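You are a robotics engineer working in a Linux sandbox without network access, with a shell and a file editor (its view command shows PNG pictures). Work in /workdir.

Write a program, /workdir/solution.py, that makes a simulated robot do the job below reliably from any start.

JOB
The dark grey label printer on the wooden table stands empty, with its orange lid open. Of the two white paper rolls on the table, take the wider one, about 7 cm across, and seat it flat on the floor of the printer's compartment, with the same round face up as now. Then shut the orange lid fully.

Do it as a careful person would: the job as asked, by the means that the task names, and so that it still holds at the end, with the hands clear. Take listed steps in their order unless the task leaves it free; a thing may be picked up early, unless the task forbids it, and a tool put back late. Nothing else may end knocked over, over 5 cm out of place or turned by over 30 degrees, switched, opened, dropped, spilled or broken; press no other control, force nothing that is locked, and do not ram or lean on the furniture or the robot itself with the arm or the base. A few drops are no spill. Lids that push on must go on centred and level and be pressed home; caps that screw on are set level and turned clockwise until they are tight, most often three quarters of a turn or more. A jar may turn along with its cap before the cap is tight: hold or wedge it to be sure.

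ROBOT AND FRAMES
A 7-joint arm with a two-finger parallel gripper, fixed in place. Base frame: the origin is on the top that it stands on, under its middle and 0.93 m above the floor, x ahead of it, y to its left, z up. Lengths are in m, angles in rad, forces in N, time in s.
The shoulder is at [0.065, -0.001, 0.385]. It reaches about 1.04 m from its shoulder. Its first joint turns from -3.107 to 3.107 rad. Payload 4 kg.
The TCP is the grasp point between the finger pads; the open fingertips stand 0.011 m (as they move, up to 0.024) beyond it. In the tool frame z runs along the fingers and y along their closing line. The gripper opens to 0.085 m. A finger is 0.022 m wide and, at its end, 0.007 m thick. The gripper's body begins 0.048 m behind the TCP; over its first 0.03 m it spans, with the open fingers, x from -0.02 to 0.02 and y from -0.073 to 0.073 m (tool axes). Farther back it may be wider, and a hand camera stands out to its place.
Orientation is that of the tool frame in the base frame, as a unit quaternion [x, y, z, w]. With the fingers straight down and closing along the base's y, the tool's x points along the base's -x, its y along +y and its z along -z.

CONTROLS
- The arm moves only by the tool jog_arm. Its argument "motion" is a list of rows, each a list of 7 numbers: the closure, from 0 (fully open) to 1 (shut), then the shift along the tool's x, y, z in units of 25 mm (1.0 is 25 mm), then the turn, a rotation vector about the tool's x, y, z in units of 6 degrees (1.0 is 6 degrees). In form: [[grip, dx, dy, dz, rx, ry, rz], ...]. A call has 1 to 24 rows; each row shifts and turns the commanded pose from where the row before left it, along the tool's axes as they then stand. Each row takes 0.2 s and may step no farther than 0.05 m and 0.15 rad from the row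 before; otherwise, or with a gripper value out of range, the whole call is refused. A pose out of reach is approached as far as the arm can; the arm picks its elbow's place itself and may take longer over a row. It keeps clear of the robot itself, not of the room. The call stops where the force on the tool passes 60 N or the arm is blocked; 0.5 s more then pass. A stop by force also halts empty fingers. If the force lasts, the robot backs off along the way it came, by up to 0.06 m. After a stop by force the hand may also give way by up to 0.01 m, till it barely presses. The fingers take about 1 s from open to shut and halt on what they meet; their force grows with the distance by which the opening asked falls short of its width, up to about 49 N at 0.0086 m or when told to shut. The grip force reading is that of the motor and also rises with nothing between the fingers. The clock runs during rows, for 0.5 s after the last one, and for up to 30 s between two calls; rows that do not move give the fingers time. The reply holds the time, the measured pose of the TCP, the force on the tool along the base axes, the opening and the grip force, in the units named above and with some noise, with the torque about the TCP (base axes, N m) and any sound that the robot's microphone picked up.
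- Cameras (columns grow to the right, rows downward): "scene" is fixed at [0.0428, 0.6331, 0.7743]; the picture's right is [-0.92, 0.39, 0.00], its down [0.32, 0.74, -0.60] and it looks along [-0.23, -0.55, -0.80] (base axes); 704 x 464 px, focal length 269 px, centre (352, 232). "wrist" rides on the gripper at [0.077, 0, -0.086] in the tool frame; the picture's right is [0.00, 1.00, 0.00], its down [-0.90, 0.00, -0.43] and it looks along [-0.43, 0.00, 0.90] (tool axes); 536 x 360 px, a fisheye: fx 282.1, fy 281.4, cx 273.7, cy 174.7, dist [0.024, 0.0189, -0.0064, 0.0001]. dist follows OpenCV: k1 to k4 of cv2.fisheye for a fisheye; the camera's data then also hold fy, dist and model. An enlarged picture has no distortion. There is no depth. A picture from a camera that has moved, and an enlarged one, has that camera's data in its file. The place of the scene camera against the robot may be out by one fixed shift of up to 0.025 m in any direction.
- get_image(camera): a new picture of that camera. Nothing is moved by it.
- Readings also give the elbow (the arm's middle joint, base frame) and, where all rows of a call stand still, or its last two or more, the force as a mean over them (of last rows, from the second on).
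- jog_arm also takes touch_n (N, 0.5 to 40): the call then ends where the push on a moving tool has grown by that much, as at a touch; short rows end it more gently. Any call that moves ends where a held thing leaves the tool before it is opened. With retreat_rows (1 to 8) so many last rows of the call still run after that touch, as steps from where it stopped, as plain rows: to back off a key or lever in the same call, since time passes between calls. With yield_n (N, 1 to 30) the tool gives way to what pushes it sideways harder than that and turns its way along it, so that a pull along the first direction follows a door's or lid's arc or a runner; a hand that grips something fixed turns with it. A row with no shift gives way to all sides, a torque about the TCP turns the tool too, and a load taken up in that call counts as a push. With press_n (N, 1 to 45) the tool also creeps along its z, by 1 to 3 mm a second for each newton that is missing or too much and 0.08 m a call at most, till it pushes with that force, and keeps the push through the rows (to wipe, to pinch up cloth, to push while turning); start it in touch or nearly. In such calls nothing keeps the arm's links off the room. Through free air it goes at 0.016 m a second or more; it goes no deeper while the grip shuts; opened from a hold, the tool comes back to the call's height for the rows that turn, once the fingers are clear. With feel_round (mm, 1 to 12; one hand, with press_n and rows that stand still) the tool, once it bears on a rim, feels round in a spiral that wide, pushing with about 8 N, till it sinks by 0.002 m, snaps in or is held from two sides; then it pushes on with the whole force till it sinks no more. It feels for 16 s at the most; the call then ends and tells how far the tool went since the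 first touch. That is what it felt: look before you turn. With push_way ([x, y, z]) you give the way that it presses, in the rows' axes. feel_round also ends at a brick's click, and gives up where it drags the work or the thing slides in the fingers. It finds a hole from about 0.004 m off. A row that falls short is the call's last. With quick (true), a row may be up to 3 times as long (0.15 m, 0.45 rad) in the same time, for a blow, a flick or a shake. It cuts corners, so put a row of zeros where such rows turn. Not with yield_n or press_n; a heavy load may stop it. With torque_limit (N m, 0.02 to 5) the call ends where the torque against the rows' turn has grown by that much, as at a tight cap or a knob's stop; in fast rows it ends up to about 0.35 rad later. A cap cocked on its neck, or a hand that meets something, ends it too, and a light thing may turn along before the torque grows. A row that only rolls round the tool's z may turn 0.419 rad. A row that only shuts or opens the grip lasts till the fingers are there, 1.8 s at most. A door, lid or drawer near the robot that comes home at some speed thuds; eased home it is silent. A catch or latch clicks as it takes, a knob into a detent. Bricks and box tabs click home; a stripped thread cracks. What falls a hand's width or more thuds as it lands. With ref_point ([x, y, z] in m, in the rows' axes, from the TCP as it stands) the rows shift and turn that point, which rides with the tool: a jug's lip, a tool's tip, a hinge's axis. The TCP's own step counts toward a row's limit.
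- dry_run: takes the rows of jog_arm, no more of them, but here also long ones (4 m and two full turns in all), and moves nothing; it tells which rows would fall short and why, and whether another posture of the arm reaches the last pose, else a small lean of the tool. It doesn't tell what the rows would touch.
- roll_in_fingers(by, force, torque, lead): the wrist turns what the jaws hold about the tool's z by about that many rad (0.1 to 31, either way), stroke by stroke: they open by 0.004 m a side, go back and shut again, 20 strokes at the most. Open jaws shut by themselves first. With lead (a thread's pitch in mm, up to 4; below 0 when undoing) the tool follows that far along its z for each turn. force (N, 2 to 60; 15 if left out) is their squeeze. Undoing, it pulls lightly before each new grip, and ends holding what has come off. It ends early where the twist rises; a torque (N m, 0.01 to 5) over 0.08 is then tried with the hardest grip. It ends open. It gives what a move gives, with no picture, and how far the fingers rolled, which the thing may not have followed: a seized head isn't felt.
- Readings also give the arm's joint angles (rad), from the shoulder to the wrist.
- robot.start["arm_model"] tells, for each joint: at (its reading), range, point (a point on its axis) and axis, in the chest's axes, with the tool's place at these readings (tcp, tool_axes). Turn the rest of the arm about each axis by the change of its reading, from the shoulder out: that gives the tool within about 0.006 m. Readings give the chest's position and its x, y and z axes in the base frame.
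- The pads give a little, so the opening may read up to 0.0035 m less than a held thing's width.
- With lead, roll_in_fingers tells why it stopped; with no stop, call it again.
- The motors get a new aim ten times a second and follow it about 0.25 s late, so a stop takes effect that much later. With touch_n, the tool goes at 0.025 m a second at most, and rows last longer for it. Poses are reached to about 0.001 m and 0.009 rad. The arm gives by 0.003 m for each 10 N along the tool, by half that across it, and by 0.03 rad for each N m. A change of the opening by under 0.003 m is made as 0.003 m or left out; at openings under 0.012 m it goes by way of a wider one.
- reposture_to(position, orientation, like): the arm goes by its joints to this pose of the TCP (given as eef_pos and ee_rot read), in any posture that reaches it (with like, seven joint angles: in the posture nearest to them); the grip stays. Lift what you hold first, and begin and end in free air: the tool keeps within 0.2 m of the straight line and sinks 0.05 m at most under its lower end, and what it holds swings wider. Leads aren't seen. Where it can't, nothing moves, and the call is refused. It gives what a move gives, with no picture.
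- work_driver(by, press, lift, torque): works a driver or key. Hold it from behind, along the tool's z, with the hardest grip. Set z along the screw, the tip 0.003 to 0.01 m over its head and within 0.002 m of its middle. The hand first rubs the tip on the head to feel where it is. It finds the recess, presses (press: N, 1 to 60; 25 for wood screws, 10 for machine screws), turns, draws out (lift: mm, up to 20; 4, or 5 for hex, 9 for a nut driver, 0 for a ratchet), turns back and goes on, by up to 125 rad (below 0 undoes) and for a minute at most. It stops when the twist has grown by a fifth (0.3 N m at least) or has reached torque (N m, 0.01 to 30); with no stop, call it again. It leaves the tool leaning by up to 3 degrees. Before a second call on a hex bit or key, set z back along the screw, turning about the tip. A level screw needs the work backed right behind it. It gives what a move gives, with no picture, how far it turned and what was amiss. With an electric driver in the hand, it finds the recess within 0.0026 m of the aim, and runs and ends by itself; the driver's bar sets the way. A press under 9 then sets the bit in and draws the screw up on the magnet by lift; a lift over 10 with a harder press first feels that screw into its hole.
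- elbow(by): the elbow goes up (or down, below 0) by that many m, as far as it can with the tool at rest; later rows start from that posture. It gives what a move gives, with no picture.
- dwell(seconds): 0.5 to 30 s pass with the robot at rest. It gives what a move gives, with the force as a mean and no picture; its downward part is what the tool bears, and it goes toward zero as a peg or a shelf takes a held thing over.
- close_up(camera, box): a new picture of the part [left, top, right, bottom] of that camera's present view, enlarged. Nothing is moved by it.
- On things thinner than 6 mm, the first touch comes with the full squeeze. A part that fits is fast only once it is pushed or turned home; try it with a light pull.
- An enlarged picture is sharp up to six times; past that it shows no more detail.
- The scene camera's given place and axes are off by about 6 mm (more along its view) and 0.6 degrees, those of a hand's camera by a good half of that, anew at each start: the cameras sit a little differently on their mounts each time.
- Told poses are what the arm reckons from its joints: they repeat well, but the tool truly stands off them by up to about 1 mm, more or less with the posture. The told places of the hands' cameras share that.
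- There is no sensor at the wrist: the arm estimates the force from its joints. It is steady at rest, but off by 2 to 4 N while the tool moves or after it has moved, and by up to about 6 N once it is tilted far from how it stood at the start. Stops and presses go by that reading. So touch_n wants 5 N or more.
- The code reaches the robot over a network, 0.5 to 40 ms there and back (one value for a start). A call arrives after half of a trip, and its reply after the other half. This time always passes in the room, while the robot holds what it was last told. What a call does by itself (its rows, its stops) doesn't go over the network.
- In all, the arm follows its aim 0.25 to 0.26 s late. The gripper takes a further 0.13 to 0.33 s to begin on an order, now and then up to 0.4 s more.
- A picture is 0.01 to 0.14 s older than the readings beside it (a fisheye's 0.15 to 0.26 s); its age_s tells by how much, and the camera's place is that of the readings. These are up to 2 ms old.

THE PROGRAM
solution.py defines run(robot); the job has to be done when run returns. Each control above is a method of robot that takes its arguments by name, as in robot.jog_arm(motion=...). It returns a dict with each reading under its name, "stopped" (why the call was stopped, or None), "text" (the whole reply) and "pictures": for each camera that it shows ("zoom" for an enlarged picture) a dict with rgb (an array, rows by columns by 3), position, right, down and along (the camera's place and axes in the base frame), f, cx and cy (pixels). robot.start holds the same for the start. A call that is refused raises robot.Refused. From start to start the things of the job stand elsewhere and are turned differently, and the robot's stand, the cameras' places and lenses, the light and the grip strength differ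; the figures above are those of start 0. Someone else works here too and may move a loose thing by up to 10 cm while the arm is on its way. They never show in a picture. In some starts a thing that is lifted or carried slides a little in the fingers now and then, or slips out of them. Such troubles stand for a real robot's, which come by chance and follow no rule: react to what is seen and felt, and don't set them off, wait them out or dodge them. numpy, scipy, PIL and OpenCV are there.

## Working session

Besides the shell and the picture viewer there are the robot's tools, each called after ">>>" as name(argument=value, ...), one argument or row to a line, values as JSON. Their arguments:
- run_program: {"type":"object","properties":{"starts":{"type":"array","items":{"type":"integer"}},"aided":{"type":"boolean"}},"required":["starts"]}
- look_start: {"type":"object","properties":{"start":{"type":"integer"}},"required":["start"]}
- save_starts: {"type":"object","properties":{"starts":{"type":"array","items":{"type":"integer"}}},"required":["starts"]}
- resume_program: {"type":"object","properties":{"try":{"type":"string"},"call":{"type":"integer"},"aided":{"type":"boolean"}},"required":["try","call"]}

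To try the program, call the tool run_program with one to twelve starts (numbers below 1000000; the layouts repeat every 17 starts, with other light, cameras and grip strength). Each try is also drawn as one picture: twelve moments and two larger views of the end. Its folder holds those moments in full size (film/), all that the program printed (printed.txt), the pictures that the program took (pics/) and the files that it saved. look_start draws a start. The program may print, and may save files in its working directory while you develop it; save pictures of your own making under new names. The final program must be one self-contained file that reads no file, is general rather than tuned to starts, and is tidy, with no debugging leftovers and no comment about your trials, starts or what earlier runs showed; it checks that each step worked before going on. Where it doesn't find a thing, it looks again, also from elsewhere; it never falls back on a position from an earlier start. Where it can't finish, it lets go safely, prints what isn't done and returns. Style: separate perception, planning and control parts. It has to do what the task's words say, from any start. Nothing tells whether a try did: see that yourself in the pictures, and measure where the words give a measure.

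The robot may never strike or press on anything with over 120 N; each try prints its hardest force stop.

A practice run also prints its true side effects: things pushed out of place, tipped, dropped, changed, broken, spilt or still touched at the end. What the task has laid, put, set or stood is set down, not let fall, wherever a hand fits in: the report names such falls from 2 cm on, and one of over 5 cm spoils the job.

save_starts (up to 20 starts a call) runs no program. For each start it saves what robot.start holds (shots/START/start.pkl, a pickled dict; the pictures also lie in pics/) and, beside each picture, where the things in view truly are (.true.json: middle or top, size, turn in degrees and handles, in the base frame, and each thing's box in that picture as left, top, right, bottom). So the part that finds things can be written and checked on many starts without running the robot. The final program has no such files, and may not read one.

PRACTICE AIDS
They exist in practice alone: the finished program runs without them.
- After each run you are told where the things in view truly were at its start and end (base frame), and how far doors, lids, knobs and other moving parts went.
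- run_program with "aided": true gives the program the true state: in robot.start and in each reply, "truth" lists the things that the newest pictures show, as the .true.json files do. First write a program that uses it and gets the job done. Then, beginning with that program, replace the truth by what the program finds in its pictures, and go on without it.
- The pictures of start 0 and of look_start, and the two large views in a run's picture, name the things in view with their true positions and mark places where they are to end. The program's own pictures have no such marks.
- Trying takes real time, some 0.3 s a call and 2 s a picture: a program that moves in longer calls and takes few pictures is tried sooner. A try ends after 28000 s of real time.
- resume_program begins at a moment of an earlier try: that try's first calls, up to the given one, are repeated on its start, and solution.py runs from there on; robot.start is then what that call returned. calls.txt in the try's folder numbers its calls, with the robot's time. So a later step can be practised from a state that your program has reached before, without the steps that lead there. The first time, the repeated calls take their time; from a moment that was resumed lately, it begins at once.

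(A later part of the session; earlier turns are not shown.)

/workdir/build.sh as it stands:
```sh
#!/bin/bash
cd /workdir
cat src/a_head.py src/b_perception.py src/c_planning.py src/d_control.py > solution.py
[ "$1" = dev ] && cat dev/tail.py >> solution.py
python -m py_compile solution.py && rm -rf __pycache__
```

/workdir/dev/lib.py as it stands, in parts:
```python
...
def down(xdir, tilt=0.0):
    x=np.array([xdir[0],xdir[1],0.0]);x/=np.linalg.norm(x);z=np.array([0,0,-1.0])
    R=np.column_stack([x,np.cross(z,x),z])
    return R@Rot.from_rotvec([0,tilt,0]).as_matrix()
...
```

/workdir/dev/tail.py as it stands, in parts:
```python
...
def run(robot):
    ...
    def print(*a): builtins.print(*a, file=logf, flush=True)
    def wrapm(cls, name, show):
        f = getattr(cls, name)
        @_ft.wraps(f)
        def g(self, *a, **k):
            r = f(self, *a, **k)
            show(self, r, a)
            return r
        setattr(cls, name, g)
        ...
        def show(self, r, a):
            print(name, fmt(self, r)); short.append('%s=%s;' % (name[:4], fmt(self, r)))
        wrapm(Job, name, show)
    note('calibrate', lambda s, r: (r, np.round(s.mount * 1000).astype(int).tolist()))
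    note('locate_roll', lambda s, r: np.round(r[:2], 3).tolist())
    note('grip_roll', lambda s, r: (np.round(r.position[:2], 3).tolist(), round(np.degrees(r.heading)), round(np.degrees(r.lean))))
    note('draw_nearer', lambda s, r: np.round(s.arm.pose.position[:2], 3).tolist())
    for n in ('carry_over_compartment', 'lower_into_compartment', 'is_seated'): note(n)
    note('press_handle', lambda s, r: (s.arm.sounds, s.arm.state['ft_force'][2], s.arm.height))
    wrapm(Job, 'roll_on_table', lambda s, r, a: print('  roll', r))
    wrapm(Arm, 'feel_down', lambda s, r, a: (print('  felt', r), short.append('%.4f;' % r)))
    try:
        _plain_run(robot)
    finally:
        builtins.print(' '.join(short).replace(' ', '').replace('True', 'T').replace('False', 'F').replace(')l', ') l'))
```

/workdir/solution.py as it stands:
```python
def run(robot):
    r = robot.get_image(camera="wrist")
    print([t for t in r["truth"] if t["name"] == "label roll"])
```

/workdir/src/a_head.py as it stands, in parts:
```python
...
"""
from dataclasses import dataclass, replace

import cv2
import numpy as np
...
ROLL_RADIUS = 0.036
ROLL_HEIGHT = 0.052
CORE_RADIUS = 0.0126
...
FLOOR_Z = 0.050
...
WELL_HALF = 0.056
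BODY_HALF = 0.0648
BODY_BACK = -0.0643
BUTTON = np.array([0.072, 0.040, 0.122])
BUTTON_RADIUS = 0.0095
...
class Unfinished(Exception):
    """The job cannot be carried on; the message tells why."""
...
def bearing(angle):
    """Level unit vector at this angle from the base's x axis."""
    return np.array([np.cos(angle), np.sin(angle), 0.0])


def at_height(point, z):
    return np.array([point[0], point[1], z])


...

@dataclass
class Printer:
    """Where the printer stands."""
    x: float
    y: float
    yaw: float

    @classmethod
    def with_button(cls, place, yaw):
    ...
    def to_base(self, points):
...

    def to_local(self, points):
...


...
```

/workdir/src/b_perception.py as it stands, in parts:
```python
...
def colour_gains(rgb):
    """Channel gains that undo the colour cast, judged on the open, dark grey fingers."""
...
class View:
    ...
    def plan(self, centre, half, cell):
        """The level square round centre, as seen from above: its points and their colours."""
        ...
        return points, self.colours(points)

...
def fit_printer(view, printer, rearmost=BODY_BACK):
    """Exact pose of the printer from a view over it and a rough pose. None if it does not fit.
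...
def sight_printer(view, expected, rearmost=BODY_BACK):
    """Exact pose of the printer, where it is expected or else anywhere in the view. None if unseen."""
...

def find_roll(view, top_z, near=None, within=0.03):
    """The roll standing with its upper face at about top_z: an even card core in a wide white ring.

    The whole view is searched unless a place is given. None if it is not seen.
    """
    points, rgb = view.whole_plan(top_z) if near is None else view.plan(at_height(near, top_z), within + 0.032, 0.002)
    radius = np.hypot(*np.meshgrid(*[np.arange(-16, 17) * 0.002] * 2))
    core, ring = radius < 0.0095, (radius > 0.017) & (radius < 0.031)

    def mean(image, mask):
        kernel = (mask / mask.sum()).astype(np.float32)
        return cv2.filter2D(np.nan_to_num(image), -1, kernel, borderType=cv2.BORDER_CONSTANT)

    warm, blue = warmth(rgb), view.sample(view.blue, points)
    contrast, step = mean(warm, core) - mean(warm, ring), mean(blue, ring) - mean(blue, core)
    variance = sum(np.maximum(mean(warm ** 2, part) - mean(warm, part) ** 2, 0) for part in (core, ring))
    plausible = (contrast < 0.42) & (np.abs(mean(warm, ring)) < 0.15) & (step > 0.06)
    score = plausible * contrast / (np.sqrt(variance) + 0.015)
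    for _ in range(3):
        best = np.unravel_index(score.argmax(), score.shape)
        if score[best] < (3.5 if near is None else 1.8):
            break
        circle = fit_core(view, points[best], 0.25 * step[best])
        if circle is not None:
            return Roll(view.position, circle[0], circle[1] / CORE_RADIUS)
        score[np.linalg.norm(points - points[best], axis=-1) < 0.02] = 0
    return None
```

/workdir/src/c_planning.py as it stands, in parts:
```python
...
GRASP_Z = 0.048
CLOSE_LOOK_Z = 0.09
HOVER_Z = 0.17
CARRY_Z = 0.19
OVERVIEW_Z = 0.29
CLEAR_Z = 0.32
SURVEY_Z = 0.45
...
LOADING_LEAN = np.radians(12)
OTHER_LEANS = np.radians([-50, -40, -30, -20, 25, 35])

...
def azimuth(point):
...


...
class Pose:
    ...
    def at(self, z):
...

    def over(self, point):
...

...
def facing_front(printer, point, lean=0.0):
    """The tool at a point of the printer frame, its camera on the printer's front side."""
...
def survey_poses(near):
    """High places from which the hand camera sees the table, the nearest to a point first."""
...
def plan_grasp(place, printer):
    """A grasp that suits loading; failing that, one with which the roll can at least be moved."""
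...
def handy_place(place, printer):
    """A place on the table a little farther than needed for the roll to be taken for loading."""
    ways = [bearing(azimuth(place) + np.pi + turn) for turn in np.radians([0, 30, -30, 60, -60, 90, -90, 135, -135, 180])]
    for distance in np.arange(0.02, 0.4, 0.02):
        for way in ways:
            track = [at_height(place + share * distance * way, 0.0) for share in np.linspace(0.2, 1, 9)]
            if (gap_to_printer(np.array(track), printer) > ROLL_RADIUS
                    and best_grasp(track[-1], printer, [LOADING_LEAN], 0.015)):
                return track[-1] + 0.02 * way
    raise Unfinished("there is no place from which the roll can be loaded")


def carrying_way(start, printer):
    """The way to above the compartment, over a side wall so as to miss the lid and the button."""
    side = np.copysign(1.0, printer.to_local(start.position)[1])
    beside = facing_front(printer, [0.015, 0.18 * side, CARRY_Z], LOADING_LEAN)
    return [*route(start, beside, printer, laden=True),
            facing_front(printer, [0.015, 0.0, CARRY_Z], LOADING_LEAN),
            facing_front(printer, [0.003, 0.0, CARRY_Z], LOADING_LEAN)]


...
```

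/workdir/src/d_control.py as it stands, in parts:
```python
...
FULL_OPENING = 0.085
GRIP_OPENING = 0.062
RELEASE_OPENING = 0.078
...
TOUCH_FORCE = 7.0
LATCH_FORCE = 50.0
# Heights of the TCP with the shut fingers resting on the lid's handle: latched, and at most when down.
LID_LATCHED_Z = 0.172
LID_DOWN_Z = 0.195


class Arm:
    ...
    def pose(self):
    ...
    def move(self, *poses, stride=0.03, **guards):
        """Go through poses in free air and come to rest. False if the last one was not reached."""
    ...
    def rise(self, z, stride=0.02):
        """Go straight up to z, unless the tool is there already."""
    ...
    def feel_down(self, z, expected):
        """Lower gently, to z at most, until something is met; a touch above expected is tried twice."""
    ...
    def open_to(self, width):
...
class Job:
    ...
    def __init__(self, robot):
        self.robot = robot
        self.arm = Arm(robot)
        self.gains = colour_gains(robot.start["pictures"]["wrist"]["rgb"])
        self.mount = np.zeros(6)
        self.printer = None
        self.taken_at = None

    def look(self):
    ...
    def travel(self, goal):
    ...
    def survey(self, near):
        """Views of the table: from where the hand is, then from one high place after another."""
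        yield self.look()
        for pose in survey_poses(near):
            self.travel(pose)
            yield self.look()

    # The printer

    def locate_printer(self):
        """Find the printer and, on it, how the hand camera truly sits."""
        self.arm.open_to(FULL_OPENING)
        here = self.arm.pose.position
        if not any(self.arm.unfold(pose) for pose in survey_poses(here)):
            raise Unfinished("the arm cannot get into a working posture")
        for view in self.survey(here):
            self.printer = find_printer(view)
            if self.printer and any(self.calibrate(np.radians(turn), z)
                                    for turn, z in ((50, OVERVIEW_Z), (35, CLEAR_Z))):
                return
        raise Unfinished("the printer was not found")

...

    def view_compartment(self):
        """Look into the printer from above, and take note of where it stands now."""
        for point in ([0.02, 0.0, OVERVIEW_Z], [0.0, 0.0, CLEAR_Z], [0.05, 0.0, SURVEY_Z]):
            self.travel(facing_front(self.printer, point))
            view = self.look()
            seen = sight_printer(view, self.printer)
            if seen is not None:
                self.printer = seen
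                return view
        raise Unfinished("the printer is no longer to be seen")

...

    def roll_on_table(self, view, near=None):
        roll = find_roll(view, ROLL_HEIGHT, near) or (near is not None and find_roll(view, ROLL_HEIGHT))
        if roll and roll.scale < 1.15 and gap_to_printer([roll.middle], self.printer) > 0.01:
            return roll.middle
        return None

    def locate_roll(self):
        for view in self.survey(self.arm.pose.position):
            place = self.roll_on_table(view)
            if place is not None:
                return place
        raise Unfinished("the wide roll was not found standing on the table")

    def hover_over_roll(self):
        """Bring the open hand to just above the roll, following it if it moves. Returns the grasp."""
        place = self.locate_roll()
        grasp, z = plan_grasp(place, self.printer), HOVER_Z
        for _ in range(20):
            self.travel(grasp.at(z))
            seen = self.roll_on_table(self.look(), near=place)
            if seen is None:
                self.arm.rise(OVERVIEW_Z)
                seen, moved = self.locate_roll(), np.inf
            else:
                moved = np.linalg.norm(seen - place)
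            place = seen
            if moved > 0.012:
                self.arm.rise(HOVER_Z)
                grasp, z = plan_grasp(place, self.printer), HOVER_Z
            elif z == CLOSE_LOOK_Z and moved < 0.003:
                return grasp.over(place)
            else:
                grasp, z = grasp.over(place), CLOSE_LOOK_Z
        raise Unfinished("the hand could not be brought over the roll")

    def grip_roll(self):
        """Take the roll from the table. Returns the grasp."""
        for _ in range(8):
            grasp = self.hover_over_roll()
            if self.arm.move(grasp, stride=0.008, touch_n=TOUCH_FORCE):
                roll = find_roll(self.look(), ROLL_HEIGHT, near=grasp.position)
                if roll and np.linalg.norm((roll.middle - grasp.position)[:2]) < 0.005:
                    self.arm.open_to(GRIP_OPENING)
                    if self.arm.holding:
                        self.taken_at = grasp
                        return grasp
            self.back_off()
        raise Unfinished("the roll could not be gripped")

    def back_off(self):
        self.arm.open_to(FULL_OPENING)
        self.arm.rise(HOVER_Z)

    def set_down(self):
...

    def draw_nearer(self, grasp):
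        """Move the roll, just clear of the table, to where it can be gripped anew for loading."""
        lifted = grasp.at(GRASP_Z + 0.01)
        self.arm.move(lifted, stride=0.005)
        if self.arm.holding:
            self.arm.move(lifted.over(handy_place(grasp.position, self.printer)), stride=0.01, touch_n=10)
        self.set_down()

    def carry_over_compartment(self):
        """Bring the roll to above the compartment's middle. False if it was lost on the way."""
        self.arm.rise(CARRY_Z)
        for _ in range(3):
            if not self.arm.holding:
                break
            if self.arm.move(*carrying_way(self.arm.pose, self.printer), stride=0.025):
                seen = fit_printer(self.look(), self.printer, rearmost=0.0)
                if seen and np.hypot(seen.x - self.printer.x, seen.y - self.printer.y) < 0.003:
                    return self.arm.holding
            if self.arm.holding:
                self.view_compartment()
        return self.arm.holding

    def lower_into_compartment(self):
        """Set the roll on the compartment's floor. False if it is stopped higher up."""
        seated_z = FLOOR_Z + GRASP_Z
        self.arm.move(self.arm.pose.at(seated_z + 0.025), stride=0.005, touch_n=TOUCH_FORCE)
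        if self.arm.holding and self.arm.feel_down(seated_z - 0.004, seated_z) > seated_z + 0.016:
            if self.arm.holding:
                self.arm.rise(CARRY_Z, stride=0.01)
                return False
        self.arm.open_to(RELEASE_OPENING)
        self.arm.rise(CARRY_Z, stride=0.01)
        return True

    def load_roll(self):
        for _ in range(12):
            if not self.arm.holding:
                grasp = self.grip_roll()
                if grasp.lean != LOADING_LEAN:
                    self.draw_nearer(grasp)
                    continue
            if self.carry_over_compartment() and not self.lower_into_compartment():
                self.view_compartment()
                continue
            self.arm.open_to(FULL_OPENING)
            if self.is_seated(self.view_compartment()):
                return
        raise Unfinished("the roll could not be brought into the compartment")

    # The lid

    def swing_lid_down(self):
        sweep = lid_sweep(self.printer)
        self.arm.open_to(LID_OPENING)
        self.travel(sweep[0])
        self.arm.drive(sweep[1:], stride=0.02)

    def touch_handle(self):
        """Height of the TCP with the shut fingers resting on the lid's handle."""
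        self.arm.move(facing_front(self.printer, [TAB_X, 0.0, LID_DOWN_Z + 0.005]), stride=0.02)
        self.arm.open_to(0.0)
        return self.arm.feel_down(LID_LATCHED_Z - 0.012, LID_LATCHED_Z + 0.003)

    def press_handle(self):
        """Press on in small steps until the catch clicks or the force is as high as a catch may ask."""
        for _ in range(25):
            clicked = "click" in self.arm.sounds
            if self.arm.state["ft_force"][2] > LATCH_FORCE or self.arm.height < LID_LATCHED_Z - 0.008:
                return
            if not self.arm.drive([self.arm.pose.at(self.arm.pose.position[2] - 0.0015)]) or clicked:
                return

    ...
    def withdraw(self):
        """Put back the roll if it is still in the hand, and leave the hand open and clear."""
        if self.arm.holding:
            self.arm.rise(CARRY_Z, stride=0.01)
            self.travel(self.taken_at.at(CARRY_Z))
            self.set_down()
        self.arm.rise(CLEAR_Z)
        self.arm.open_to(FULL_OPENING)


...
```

```bash
cd /workdir && python - <<'E'
s=open('src/d_control.py').read()
def rep(a,b):
    global s
    assert s.count(a)==1,(s.count(a),a)
    s=s.replace(a,b)
rep('LID_LATCHED_Z = 0.172','LID_LATCHED_Z = 0.1715')
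rep('''        self.gains = colour_gains(robot.start["pictures"]["wrist"]["rgb"])
''','''        self.gains = np.ones(3)
''')
rep('''        for pose in survey_poses(near):
            self.travel(pose)
            yield self.look()
''','''        for pose in survey_poses(near):
            if np.linalg.norm(pose.position - self.arm.pose.position) > 0.02:
                self.travel(pose)
                yield self.look()
''')
rep('''        self.arm.open_to(FULL_OPENING)
        here = self.arm.pose.position
''','''        self.arm.open_to(FULL_OPENING)
        self.gains = colour_gains(self.look().picture["rgb"])
        here = self.arm.pose.position
''')
a=s.index('    def view_compartment(self):');b=s.index('    def roll_on_table(')
s=s[:a]+'''    def compartment_views(self):
        """Views into the printer from one place after another; each renews where it stands."""
        for point in ([0.02, 0.0, OVERVIEW_Z], [-0.01, 0.0, CLEAR_Z], [0.05, 0.0, SURVEY_Z], [0.04, 0.0, OVERVIEW_Z]):
            self.travel(facing_front(self.printer, point))
            view = self.look()
            seen = sight_printer(view, self.printer)
            if seen is not None:
                self.printer = seen
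                yield view

    def renew_printer(self):
        if next(self.compartment_views(), None) is None:
            raise Unfinished("the printer is no longer to be seen")

    # The roll

    def is_seated(self, looks):
        """Whether one of so many views shows the roll flat on the compartment's floor."""
        return any(shows_seated(view, self.printer) for view in islice(self.compartment_views(), looks))

'''+s[b:]
a=s.index('    def roll_on_table(');b=s.index('    def locate_roll(')
s=s[:a]+s[b:]
rep('''            place = self.roll_on_table(view)
''','''            place = roll_on_table(view, self.printer)
''')
a=s.index('    def hover_over_roll(');b=s.index('    def draw_nearer(')
s=s[:a]+'''    def hover_over_roll(self):
        """Bring the open hand to just above the roll, following it if it moves. Returns the grasp."""
        place = self.locate_roll()
        grasp, z = plan_grasp(place, self.printer), HOVER_Z
        for _ in range(20):
            self.travel(grasp.at(z))
            seen = roll_on_table(self.look(), self.printer, near=place)
            if seen is None:
                self.arm.rise(z + 0.1)
                seen = self.locate_roll()
            moved, place = np.linalg.norm(seen - place), seen
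            if moved > 0.012:
                self.arm.rise(HOVER_Z)
                grasp, z = plan_grasp(place, self.printer), HOVER_Z
            elif z == HOVER_Z or moved > 0.003:
                grasp, z = grasp.over(place), CLOSE_LOOK_Z
            elif self.travel(grasp.over(place).at(z)):
                return grasp.over(place)
        raise Unfinished("the hand could not be brought over the roll")

    def grip_roll(self):
        """Take the roll where it stands on the table. Returns the grasp."""
        for _ in range(8):
            grasp = self.hover_over_roll()
            if self.arm.move(grasp, stride=0.008, touch_n=TOUCH_FORCE):
                roll = find_roll(self.look(), ROLL_HEIGHT, near=grasp.position)
                if roll is None or np.linalg.norm((roll.middle - grasp.position)[:2]) < 0.005:
                    self.arm.open_to(GRIP_OPENING)
                    if self.arm.holding:
                        self.taken_at = grasp
                        return grasp
            self.back_off()
        raise Unfinished("the roll could not be gripped")

    def back_off(self):
        self.arm.open_to(FULL_OPENING)
        self.arm.rise(HOVER_Z)

    def set_down(self):
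        """Lower the roll onto the table and leave it there."""
        if self.arm.holding:
            self.arm.feel_down(GRASP_Z - 0.005, expected=GRASP_Z)
        self.back_off()

'''+s[b:]
a=s.index('    def carry_over_compartment(');b=s.index('    # The lid')
s=s[:a]+'''    def carry_over_compartment(self):
        """Bring the roll to above the compartment's middle. False if that failed."""
        self.arm.rise(CARRY_Z)
        if not (self.arm.holding and self.arm.move(*carrying_way(self.arm.pose, self.printer), stride=0.025)):
            return False
        seen = fit_printer(self.look(), self.printer, rearmost=0.0)
        if seen is None or np.hypot(seen.x - self.printer.x, seen.y - self.printer.y) > 0.003:
            self.renew_printer()
            if not (self.arm.holding and self.travel(loading_pose(self.printer))):
                return False
        return self.arm.holding

    def lower_into_compartment(self):
        """Set the roll on the compartment's floor and let go. False if it is stopped higher up."""
        seated_z = FLOOR_Z + GRASP_Z
        self.arm.move(self.arm.pose.at(seated_z + 0.025), stride=0.005, touch_n=TOUCH_FORCE)
        if self.arm.holding:
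            self.arm.feel_down(seated_z - 0.004, expected=seated_z)
        caught = self.arm.holding and self.arm.height > seated_z + 0.02
        if not caught:
            self.arm.open_to(RELEASE_OPENING)
        self.arm.rise(CARRY_Z, stride=0.01)
        return not caught

    def load_roll(self):
        """Seat the roll, taking it up again as often as it gets away."""
        for _ in range(15):
            if not self.arm.holding:
                grasp = self.grip_roll()
                if grasp.lean != LOADING_LEAN:
                    self.draw_nearer(grasp)
                    continue
            let_go = self.carry_over_compartment() and self.lower_into_compartment()
            if self.arm.holding:
                self.renew_printer()
                continue
            self.back_off()
            if self.is_seated(looks=4 if let_go else 1):
                return
        raise Unfinished("the roll could not be brought into the compartment")

'''+s[b:]
rep('''        return self.arm.feel_down(LID_LATCHED_Z - 0.012, LID_LATCHED_Z + 0.003)''','''        return self.arm.feel_down(LID_LOWEST_Z - 0.004, expected=LID_LATCHED_Z + 0.004)''')
rep('''# Heights of the TCP with the shut fingers resting on the lid's handle: latched, and at most when down.
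LID_LATCHED_Z = 0.1715
LID_DOWN_Z = 0.195
''','''
# Bounds on the TCP's height with the shut fingers resting on the lid's handle.
LID_LOWEST_Z = 0.164     # lower: the fingers have missed the handle
LID_LATCHED_Z = 0.1715   # higher: the lid lies on its catch
LID_DOWN_Z = 0.195       # higher: the lid is not down
''')
s=s.replace('LID_LATCHED_Z - 0.008','LID_LOWEST_Z')
rep('''            self.travel(self.taken_at.at(CARRY_Z))
''','''            self.travel(self.taken_at.at(CARRY_Z))
            self.arm.move(self.taken_at.at(CLOSE_LOOK_Z), stride=0.02)
''')
open('src/d_control.py','w').write(s)

s=open('src/c_planning.py').read()
rep('np.radians([-50, -40, -30, -20, 25, 35])','np.radians([-60, -50, -40, -30, -20, 25, 35])')
rep('''def carrying_way(start, printer):''','''def loading_pose(printer):
    return facing_front(printer, [0.003, 0.0, CARRY_Z], LOADING_LEAN)


def carrying_way(start, printer):''')
rep('''            facing_front(printer, [0.015, 0.0, CARRY_Z], LOADING_LEAN),
            facing_front(printer, [0.003, 0.0, CARRY_Z], LOADING_LEAN)]''','''            facing_front(printer, [0.015, 0.0, CARRY_Z], LOADING_LEAN), loading_pose(printer)]''')
rep('''    ways = [bearing(azimuth(place) + np.pi + turn) for turn in np.radians([0, 30, -30, 60, -60, 90, -90, 135, -135, 180])]
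''','''    turns = np.radians([0, 30, -30, 60, -60, 90, -90, 135, -135, 180])
    ways = [-bearing(azimuth(place) + turn) for turn in turns]
''')
open('src/c_planning.py','w').write(s)

s=open('src/b_perception.py').read()
s=s.rstrip('\n')+'''


def roll_on_table(view, printer, near=None):
    """The middle of the roll's upper face if the view shows it on the table, sought near a place first."""
    roll = find_roll(view, ROLL_HEIGHT, near)
    if roll is None and near is not None:
        roll = find_roll(view, ROLL_HEIGHT)
    if roll is None or roll.scale > 1.15:
        return None
    x, y, _ = printer.to_local(roll.middle)
    return None if BODY_BACK < x < BODY_FRONT and abs(y) < BODY_HALF else roll.middle


def shows_seated(view, printer):
    """Whether the view shows the roll flat on the compartment's floor."""
    roll = find_roll(view, FLOOR_Z + ROLL_HEIGHT, near=printer.to_base(np.zeros(3)))
    return (roll is not None and 0.85 < roll.scale < 1.1
            and np.abs(printer.to_local(roll.middle)[:2]).max() < WELL_HALF - ROLL_RADIUS + 0.004)


'''
a=s.index('@dataclass\nclass Roll:');b=s.index('def find_roll(')
s=s[:a]+'''@dataclass
class Roll:
    """The roll's upper face on an assumed level: its middle, and its size over its true size."""
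    middle: np.ndarray
    scale: float


'''+s[b:]
rep('return Roll(view.position, circle[0], circle[1] / CORE_RADIUS)','return Roll(circle[0], circle[1] / CORE_RADIUS)')
rep('def find_roll(view, top_z, near=None, within=0.03):','def find_roll(view, top_z, near=None):')
rep('view.plan(at_height(near, top_z), within + 0.032, 0.002)','view.plan(at_height(near, top_z), 0.062, 0.002)')
open('src/b_perception.py','w').write(s)

s=open('src/a_head.py').read()
rep('from dataclasses import dataclass, replace\n','from dataclasses import dataclass, replace\nfrom itertools import islice\n')
rep('BODY_BACK = -0.0643\n','BODY_BACK, BODY_FRONT = -0.0643, 0.089\n')
open('src/a_head.py','w').write(s)

s=open('dev/tail.py').read()
rep("    wrapm(Job, 'roll_on_table', lambda s, r, a: print('  roll', r))\n","""    def wrapf(name, show):
        f = globals()[name]
        def g(*a, **k):
            r = f(*a, **k); show(r, a, k); return r
        globals()[name] = g
    wrapf('find_roll', lambda r, a, k: (print('  roll', r), r is None and short.append('noroll(z%.2f,%d);' % (a[0].position[2], bool(k or (len(a) > 2 and a[2] is not None))))))
    wrapf('fit_printer', lambda r, a, k: (print('  printer', r), r is None and short.append('NOFIT;')))
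    wrapm(Job, 'renew_printer', lambda s, r, a: short.append('RENEW;'))
    if 'FORCE' in globals(): FORCE(wrapm, short)
""")
open('dev/tail.py','w').write(s)
E
./build.sh dev && python dev/t_plan.py && awk 'length>120{print FILENAME": "FNR": "length}' src/*.py
```

```text
0.138 -0.128 head 105 lean 12 gap 0.025 route 1 carry 3 0.00s
0.027 -0.283 head 135 lean 12 gap 0.142 route 1 carry 3 0.00s
0.07 -0.136 head 85 lean 12 gap 0.028 route 1 carry 3 0.00s
0.006 -0.42 head 75 lean -20 gap 0.250 route 1 handy [ 0.007 -0.36   0.   ] 0.02s
0.136 -0.407 head 85 lean -20 gap 0.250 route 1 handy [ 0.127 -0.348  0.   ] 0.02s
-0.03 -0.366 head 165 lean 12 gap 0.215 route 1 carry 3 0.00s
0 -0.52 head 55 lean -40 gap 0.292 route 1 handy [ 0.003 -0.36   0.   ] 0.05s
-0.05 -0.105 head 45 lean 25 gap 0.021 route 3 handy [-0.026 -0.137  0.   ] 0.03s
0.02 -0.103 head 45 lean 12 gap 0.021 route 2 carry 3 0.00s
0.12 -0.103 head 75 lean 12 gap 0.025 route 1 carry 3 0.00s
0.18 -0.06 head 95 lean 12 gap 0.026 route 1 carry 3 0.00s
-0.1 -0.11 head 35 lean 12 gap 0.011 route 3 carry 3 0.00s
0.05 0.12 head 195 lean 12 gap 0.015 route 1 carry 3 0.00s
Pose(position=array([0.4, 0.3, 0.1]), heading=np.float64(2.3), lean=np.float64(0.2)) 1.0
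```

>>> save_starts(
  starts=[400,401,402,403,404,405,406,407,408,409,410,411,412,413,414,415,416,417,418,419],
)

```text
shots/400: start.pkl, pics/000_scene.true.json, pics/000_wrist.true.json
shots/401: start.pkl, pics/000_scene.true.json, pics/000_wrist.true.json
shots/402: start.pkl, pics/000_scene.true.json, pics/000_wrist.true.json
shots/403: start.pkl, pics/000_scene.true.json, pics/000_wrist.true.json
shots/404: start.pkl, pics/000_scene.true.json, pics/000_wrist.true.json
shots/405: start.pkl, pics/000_scene.true.json, pics/000_wrist.true.json
shots/406: start.pkl, pics/000_scene.true.json, pics/000_wrist.true.json
shots/407: start.pkl, pics/000_scene.true.json, pics/000_wrist.true.json
shots/408: start.pkl, pics/000_scene.true.json, pics/000_wrist.true.json
shots/409: start.pkl, pics/000_scene.true.json, pics/000_wrist.true.json
shots/410: start.pkl, pics/000_scene.true.json, pics/000_wrist.true.json
shots/411: start.pkl, pics/000_scene.true.json, pics/000_wrist.true.json
shots/412: start.pkl, pics/000_scene.true.json, pics/000_wrist.true.json
shots/413: start.pkl, pics/000_scene.true.json, pics/000_wrist.true.json
shots/414: start.pkl, pics/000_scene.true.json, pics/000_wrist.true.json
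shots/415: start.pkl, pics/000_scene.true.json, pics/000_wrist.true.json
shots/416: start.pkl, pics/000_scene.true.json, pics/000_wrist.true.json
shots/417: start.pkl, pics/000_scene.true.json, pics/000_wrist.true.json
shots/418: start.pkl, pics/000_scene.true.json, pics/000_wrist.true.json
shots/419: start.pkl, pics/000_scene.true.json, pics/000_wrist.true.json
```

```bash
cd /workdir && cat build.sh && wc -l src/*.py dev/tail.py solution.py && cat src/a_head.py src/b_perception.py
```

```text
#!/bin/bash
cd /workdir
cat src/a_head.py src/b_perception.py src/c_planning.py src/d_control.py > solution.py
[ "$1" = dev ] && cat dev/tail.py >> solution.py
python -m py_compile solution.py && rm -rf __pycache__
   89 src/a_head.py
  341 src/b_perception.py
  195 src/c_planning.py
  344 src/d_control.py
   54 dev/tail.py
 1023 solution.py
 2046 total
"""Seat the wide label roll in the label printer, then shut the printer's lid.

Lengths are in metres, angles in radians, forces in newtons. The table top is
the plane z = 0 of the base frame. The printer frame lies on the table under the
middle of the compartment, with x towards the printer's front and z up.
"""
from dataclasses import dataclass, replace
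from itertools import islice

import cv2
import numpy as np
from scipy.ndimage import gaussian_filter1d
from scipy.optimize import least_squares
from scipy.spatial.transform import Rotation

UP = np.array([0.0, 0.0, 1.0])

# The roll.
ROLL_RADIUS = 0.036
ROLL_HEIGHT = 0.052
CORE_RADIUS = 0.0126

# The printer, in its own frame.
FLOOR_Z = 0.050
RIM_Z = 0.115
EDGE_Z = 0.113
WELL_HALF = 0.056
BODY_HALF = 0.0648
BODY_BACK, BODY_FRONT = -0.0643, 0.089
BUTTON = np.array([0.072, 0.040, 0.122])
BUTTON_RADIUS = 0.0095
HINGE_X, HINGE_Z = -0.067, 0.118
LID_UPRIGHT = np.radians(80)
LID_WIDEST = np.radians(100)
TAB_X = 0.050


class Unfinished(Exception):
    """The job cannot be carried on; the message tells why."""


def wrap(angle):
    return (angle + np.pi) % (2 * np.pi) - np.pi


def bearing(angle):
    """Level unit vector at this angle from the base's x axis."""
    return np.array([np.cos(angle), np.sin(angle), 0.0])


def at_height(point, z):
    return np.array([point[0], point[1], z])


def grid(*axes):
    """All combinations of the given coordinates, one point a row."""
    return np.stack(np.meshgrid(*axes, indexing="ij"), -1).reshape(-1, len(axes))


@dataclass
class Printer:
    """Where the printer stands."""
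    x: float
    y: float
    yaw: float

    @classmethod
    def with_button(cls, place, yaw):
        """The printer turned by yaw whose print button lies at place."""
        return cls(*cls(place[0], place[1], yaw).to_base(-BUTTON)[:2], yaw)

    @property
    def axes(self):
        c, s = np.cos(self.yaw), np.sin(self.yaw)
        return np.array([[c, -s, 0.0], [s, c, 0.0], [0.0, 0.0, 1.0]])

    def to_base(self, points):
        return np.asarray(points, float) @ self.axes.T + [self.x, self.y, 0.0]

    def to_local(self, points):
        return (np.asarray(points, float) - [self.x, self.y, 0.0]) @ self.axes


def lid_point(angle, along, y=0.0, outward=0.0):
    """A point of the lid in the printer frame, with the lid open by angle."""
    c, s = np.cos(angle), np.sin(angle)
    return np.array([HINGE_X + along * c - outward * s, y, HINGE_Z + along * s + outward * c])


# --------------------------------------------------------------------------
# Perception
# --------------------------------------------------------------------------

FINGER_COLOUR = np.array([1.12, 1.0, 0.88])
MOUNT_SPREAD = np.array([0.004] * 3 + [0.005] * 3)


def colour_gains(rgb):
    """Channel gains that undo the colour cast, judged on the open, dark grey fingers."""
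    rows, cols = rgb.shape[:2]
    band = rgb[int(0.85 * rows):int(0.97 * rows)].astype(float)
    patch = np.hstack([band[:, int(0.09 * cols):int(0.25 * cols)],
                       band[:, int(0.77 * cols):int(0.93 * cols)]]).reshape(-1, 3)
    level = patch.sum(1)
    colour = patch[level <= np.percentile(level, 60)].mean(0) + 1e-6
    return FINGER_COLOUR * colour[1] / colour


class View:
    """A picture of the hand camera: rgb with the colour cast undone, red and blue as taken."""

    def __init__(self, picture, gains, mount):
        self.picture = picture
        rgb = picture["rgb"].astype(np.float32) * gains.astype(np.float32)
        white = np.percentile(rgb.reshape(-1, 3), 99.7, axis=0).min()
        self.rgb = np.clip(rgb / max(white, 1.0), 0, 1).astype(np.float32)
        self.red, _, self.blue = cv2.split(picture["rgb"].astype(np.float32) / 255)
        self.position, self.axes = self.placed(mount)

    def placed(self, mount):
        """The camera's place and axes, given the shift and turn of its mount."""
        told = np.column_stack([self.picture[k] for k in ("right", "down", "along")])
        return (self.picture["position"] + told @ mount[:3],
                told @ Rotation.from_rotvec(mount[3:]).as_matrix())

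    def rays(self, points):
        """Directions to points, in the camera's axes."""
        return (points - self.position) @ self.axes

    def sample(self, image, points):
        """What image shows towards an array of points; NaN outside the picture."""
        pic = self.picture
        x, y, z = np.moveaxis(self.rays(points), -1, 0)
        off_axis = np.maximum(np.hypot(x, y), 1e-9)
        angle = np.arctan2(off_axis, z)
        if pic.get("model") == "fisheye":
            spread = angle * np.polyval([*pic["dist"][::-1], 1.0], angle ** 2)
        else:
            spread = np.tan(angle)
        u = pic["cx"] + pic["f"] * x * spread / off_axis
        v = pic["cy"] + pic.get("fy", pic["f"]) * y * spread / off_axis
        u = np.where(angle < 1.3, u, -10.0)
        u, v = (np.atleast_2d(a).astype(np.float32) for a in (u, v))
        seen = cv2.remap(image, u, v, cv2.INTER_LINEAR, borderValue=(np.nan,) * 3)
        return seen.reshape(points.shape[:-1] + image.shape[2:])

    def colours(self, points):
        return self.sample(self.rgb, points)

    def plan(self, centre, half, cell):
        """The level square round centre, as seen from above: its points and their colours."""
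        steps = np.arange(-round(half / cell), round(half / cell) + 1) * cell
        points = centre + grid(steps, steps, [0.0]).reshape(len(steps), len(steps), 3)
        return points, self.colours(points)

    def whole_plan(self, z):
        """All that the camera sees well of the level z."""
        reach = min(1.7 * (self.position[2] - z), 0.7)
        return self.plan(at_height(self.position, z), max(reach, 0.2), 0.002)


def warmth(rgb):
    """Near 0 for white and grey, higher for card, wood and orange."""
    return (rgb[..., 0] - rgb[..., 2]) / (rgb[..., 0] + rgb[..., 2] + 0.15)


def greenness(rgb):
    return np.nan_to_num(rgb[..., 1] - np.maximum(rgb[..., 0], rgb[..., 2]))


def ramp(value, zero, one):
    return np.clip((value - zero) / (one - zero), 0, 1)


def greyness(rgb):
    return ramp(np.abs(warmth(rgb)), 0.22, 0.10) * ramp(rgb.min(-1), 0.95, 0.75)


def orangeness(rgb):
    return ramp((rgb[..., 0] - rgb[..., 1]) / (rgb[..., 0] + 0.1), 0.12, 0.36) * ramp(rgb[..., 0], 0.2, 0.35)


def seen_mean(values, least=0.5):
    """Mean over the last axis of what lies in the picture; 0 where too little does."""
    seen = np.isfinite(values)
    return np.nansum(values, -1) / np.maximum(seen.sum(-1), least * values.shape[-1])


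def green_spots(points, rgb):
    """Middles of the green patches in a plan that are about as large as the print button."""
    cell = np.linalg.norm(points[0, 1] - points[0, 0])
    count, labels = cv2.connectedComponents((greenness(rgb) > 0.07).astype(np.uint8))
    sizes = np.bincount(labels.ravel()) * cell ** 2 / (np.pi * BUTTON_RADIUS ** 2)
    return [points[labels == k].mean(0) for k in range(1, count) if 0.25 < sizes[k] < 3.0]


def find_printer(view):
    """Rough pose of the printer: a green button on a grey body with an orange lid. None if unseen."""
    top = grid(np.linspace(-0.05, 0.08, 9), np.linspace(-0.055, 0.055, 9), [RIM_Z])
    beside = grid(np.linspace(-0.05, 0.08, 9), [-0.08, 0.08], [RIM_Z])
    lid = np.array([lid_point(LID_UPRIGHT, along, y)
                    for along, y in grid(np.linspace(0.015, 0.115, 6), np.linspace(-0.055, 0.055, 7))])
    best, best_score = None, 1.15
    for spot in green_spots(*view.whole_plan(BUTTON[2])):
        poses = [Printer.with_button(spot, yaw) for yaw in np.radians(np.arange(-180, 180, 2))]

        def colours(part):
            return view.colours(np.array([pose.to_base(part) for pose in poses]))

        score = (seen_mean(greyness(colours(top)), 0.8) + seen_mean(orangeness(colours(lid)))
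                 - 0.4 * seen_mean(greyness(colours(beside))))
        score = gaussian_filter1d(score, 1.0, mode="wrap")
        if score.max() > best_score:
            best, best_score = poses[score.argmax()], score.max()
    return best


def step_places(profiles, steps, least):
    """Where each row of profiles rises most steeply, and which rows rise by at least least."""
    slope = gaussian_filter1d(np.nan_to_num(profiles), 2.0, axis=1, order=1, mode="nearest")
    peak = np.clip(slope.argmax(1), 2, len(steps) - 3)
    rows = np.arange(len(profiles))
    before, top, after = (slope[rows, peak + k] for k in (-1, 0, 1))
    shift = np.clip(0.5 * (after - before) / np.maximum(2 * top - before - after, 1e-9), -1, 1)
    rise = (profiles[rows, np.minimum(peak + 5, len(steps) - 1)] - profiles[rows, np.maximum(peak - 5, 0)])
    good = (peak == slope.argmax(1)) & (rise > least) & np.isfinite(profiles).all(1)
    return steps[peak] + shift * (steps[1] - steps[0]), good


@dataclass
class Marks:
    """Places on the printer and the rays along which a view shows them.

    Each counts only along its normal, for an edge tells nothing along its length.
    """
    view: View
    rays: np.ndarray
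    places: np.ndarray
    normals: np.ndarray

    def misses(self, printer, position, axes):
        rays = self.rays @ axes.T
        hits = position + rays * ((self.places[:, 2] - position[2]) / rays[:, 2])[:, None]
        return np.sum((printer.to_local(hits) - self.places) * self.normals, 1)


def button_middle(view, near):
    points, rgb = view.plan(near, 0.022, 0.0004)
    green = cv2.GaussianBlur(greenness(rgb), (0, 0), 1.0)
    mask = (green > max(0.5 * green.max(), 0.05)).astype(np.uint8)
    if not mask.any():
        return None
    cv2.fillConvexPoly(mask, cv2.convexHull(cv2.findNonZero(mask)), 1)
    size = mask.sum() * 0.0004 ** 2 / (np.pi * BUTTON_RADIUS ** 2)
    return points[mask > 0].mean(0) if 0.6 < size < 1.6 else None


def rim_edges(rearmost=BODY_BACK):
    """Points on the rim's edges ahead of x = rearmost, and the ways in which they get brighter."""
    edges = [(grid([BODY_BACK], np.linspace(-0.048, 0.048, 16), [EDGE_Z]), [-1, 0, 0])]
    for side in (-1, 1):
        edges.append((grid(np.linspace(-0.055, 0.083, 24), [side * BODY_HALF], [EDGE_Z]), [0, side, 0]))
        edges.append((grid(np.linspace(-0.050, 0.050, 16), [side * WELL_HALF], [EDGE_Z]), [0, side, 0]))
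    places = np.vstack([places for places, _ in edges])
    normals = np.vstack([np.tile(normal, (len(places), 1)) for places, normal in edges])
    return places[places[:, 0] >= rearmost], normals[places[:, 0] >= rearmost]


def align_printer(view, printer, places, normals):
    """The pose near a rough one that keeps the button where it is seen and suits the edges best."""
    button = button_middle(view, printer.to_base(BUTTON))
    if button is None:
        return None
    shifts = grid(*[np.linspace(-0.005, 0.005, 11)] * 2, [0.0])
    best, best_score = None, 0.0
    for turn, size in grid(np.radians(np.linspace(-8, 8, 17)), [0.975, 1.0, 1.025]):
        pose = Printer.with_button(button, printer.yaw + turn)
        inner, outer = (view.sample(view.red, pose.to_base(places * [size, size, 1] + step * normals) + shifts[:, None])
                        for step in (-0.0015, 0.0015))
        score = np.sqrt(np.maximum(np.nan_to_num(outer - inner), 0)).sum(1)
        if score.max() > best_score:
            dx, dy, _ = shifts[score.argmax()]
            best, best_score = Printer(pose.x + dx, pose.y + dy, pose.yaw), score.max()
    return best


def printer_marks(view, printer, places, normals):
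    """The button and the given edge points, each sought close to its expected place."""
    button = button_middle(view, printer.to_base(BUTTON))
    steps = np.arange(-0.0045, 0.0046, 0.0003)
    profiles = view.sample(view.red, printer.to_base(places[:, None] + steps[:, None] * normals[:, None]))
    offsets, good = step_places(profiles, steps, 0.08)
    if button is None or any(np.sum(good & (normals[:, 1] == side)) < 8 for side in (-1, 1)):
        return None
    seen = np.vstack([np.tile(button, (12, 1)), printer.to_base(places + offsets[:, None] * normals)[good]])
    return Marks(view, view.rays(seen), np.vstack([np.tile(BUTTON, (12, 1)), places[good]]),
                 np.vstack([np.tile(np.eye(3)[:2], (6, 1)), normals[good]]))


def robust_fit(misses, start):
    """Fit that shrugs off stray points. misses returns distances in metres."""
    for scale in (0.003, 0.0006):
        start = least_squares(misses, start, loss="cauchy", f_scale=scale, x_scale=0.001).x
    return start


def fit_printer(view, printer, rearmost=BODY_BACK):
    """Exact pose of the printer from a view over it and a rough pose. None if it does not fit.

    What lies behind x = rearmost is taken to be hidden.
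    """
    edges = rim_edges(rearmost)
    printer = align_printer(view, printer, *edges)
    marks = printer and printer_marks(view, printer, *edges)
    if marks is None:
        return None

    def misses(q):
        return marks.misses(Printer(*q[:3]), view.position + q[3] * UP, view.axes)

    q = robust_fit(misses, [printer.x, printer.y, printer.yaw, 0.0])
    return Printer(*q[:3]) if np.percentile(np.abs(misses(q)), 70) < 0.001 and abs(q[3]) < 0.015 else None


def fit_mount(views, printers):
    """The shift and turn of the camera's mount that make views at several headings agree.

    printers holds the pose fitted to each view alone. Returns the mount and the
    printer's pose, or None if they cannot be made to agree.
    """
    marks = [printer_marks(view, printer, *rim_edges()) for view, printer in zip(views, printers)]
    if any(m is None for m in marks):
        return None

    def misses(q):
        return np.concatenate([m.misses(Printer(*q[:3]), *m.view.placed(q[3:])) for m in marks])

    last = printers[-1]
    q = robust_fit(lambda q: np.concatenate([misses(q)] + [0.0003 * q[3:] / MOUNT_SPREAD] * 8),
                   [last.x, last.y, last.yaw, 0, 0, 0, 0, 0, 0])
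    if np.percentile(np.abs(misses(q)), 80) > 0.0012 or np.abs(q[3:] / MOUNT_SPREAD).max() > 4:
        return None
    return q[3:], Printer(*q[:3])


def sight_printer(view, expected, rearmost=BODY_BACK):
    """Exact pose of the printer, where it is expected or else anywhere in the view. None if unseen."""
    printer = fit_printer(view, expected, rearmost)
    if printer is None:
        rough = find_printer(view)
        printer = rough and fit_printer(view, rough, rearmost)
    return printer


def fit_core(view, centre, least):
    """The level circle near centre at which card gives way to paper: (centre, radius) or None."""
    spokes = np.array([bearing(a) for a in np.linspace(0, 2 * np.pi, 60, endpoint=False)])
    radius = CORE_RADIUS
    for span in (0.008, 0.004):
        steps = np.arange(radius - span, radius + span, 0.0003)
        radii, good = step_places(view.sample(view.blue, centre + spokes[:, None] * steps[:, None]), steps, least)
        if good.mean() < 0.5:
            return None
        rim = (centre + spokes * radii[:, None])[good, :2]

        def misses(q):
            return np.linalg.norm(rim - q[:2], axis=1) - q[2]

        q = robust_fit(misses, [centre[0], centre[1], radius])
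        centre, radius = at_height(q, centre[2]), q[2]
        if not 0.7 < radius / CORE_RADIUS < 1.4:
            return None
    blur = 0.003 * np.linalg.norm(centre - view.position) + 0.0004
    return (centre, radius) if np.sum(np.abs(misses(q)) < blur) >= 40 else None


@dataclass
class Roll:
    """The roll's upper face on an assumed level: its middle, and its size over its true size."""
    middle: np.ndarray
    scale: float


def find_roll(view, top_z, near=None):
    """The roll standing with its upper face at about top_z: an even card core in a wide white ring.

    The whole view is searched unless a place is given. None if it is not seen.
    """
    points, rgb = view.whole_plan(top_z) if near is None else view.plan(at_height(near, top_z), 0.062, 0.002)
    radius = np.hypot(*np.meshgrid(*[np.arange(-16, 17) * 0.002] * 2))
    core, ring = radius < 0.0095, (radius > 0.017) & (radius < 0.031)

    def mean(image, mask):
        kernel = (mask / mask.sum()).astype(np.float32)
        return cv2.filter2D(np.nan_to_num(image), -1, kernel, borderType=cv2.BORDER_CONSTANT)

    warm, blue = warmth(rgb), view.sample(view.blue, points)
    contrast, step = mean(warm, core) - mean(warm, ring), mean(blue, ring) - mean(blue, core)
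    variance = sum(np.maximum(mean(warm ** 2, part) - mean(warm, part) ** 2, 0) for part in (core, ring))
    plausible = (contrast < 0.42) & (np.abs(mean(warm, ring)) < 0.15) & (step > 0.06)
    score = plausible * contrast / (np.sqrt(variance) + 0.015)
    for _ in range(3):
        best = np.unravel_index(score.argmax(), score.shape)
        if score[best] < (3.5 if near is None else 1.8):
            break
        circle = fit_core(view, points[best], 0.25 * step[best])
        if circle is not None:
            return Roll(circle[0], circle[1] / CORE_RADIUS)
        score[np.linalg.norm(points - points[best], axis=-1) < 0.02] = 0
    return None


def roll_on_table(view, printer, near=None):
    """The middle of the roll's upper face if the view shows it on the table, sought near a place first."""
    roll = find_roll(view, ROLL_HEIGHT, near)
    if roll is None and near is not None:
        roll = find_roll(view, ROLL_HEIGHT)
    if roll is None or roll.scale > 1.15:
        return None
    x, y, _ = printer.to_local(roll.middle)
    return None if BODY_BACK < x < BODY_FRONT and abs(y) < BODY_HALF else roll.middle


def shows_seated(view, printer):
    """Whether the view shows the roll flat on the compartment's floor."""
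    roll = find_roll(view, FLOOR_Z + ROLL_HEIGHT, near=printer.to_base(np.zeros(3)))
    return (roll is not None and 0.85 < roll.scale < 1.1
            and np.abs(printer.to_local(roll.middle)[:2]).max() < WELL_HALF - ROLL_RADIUS + 0.004)
```

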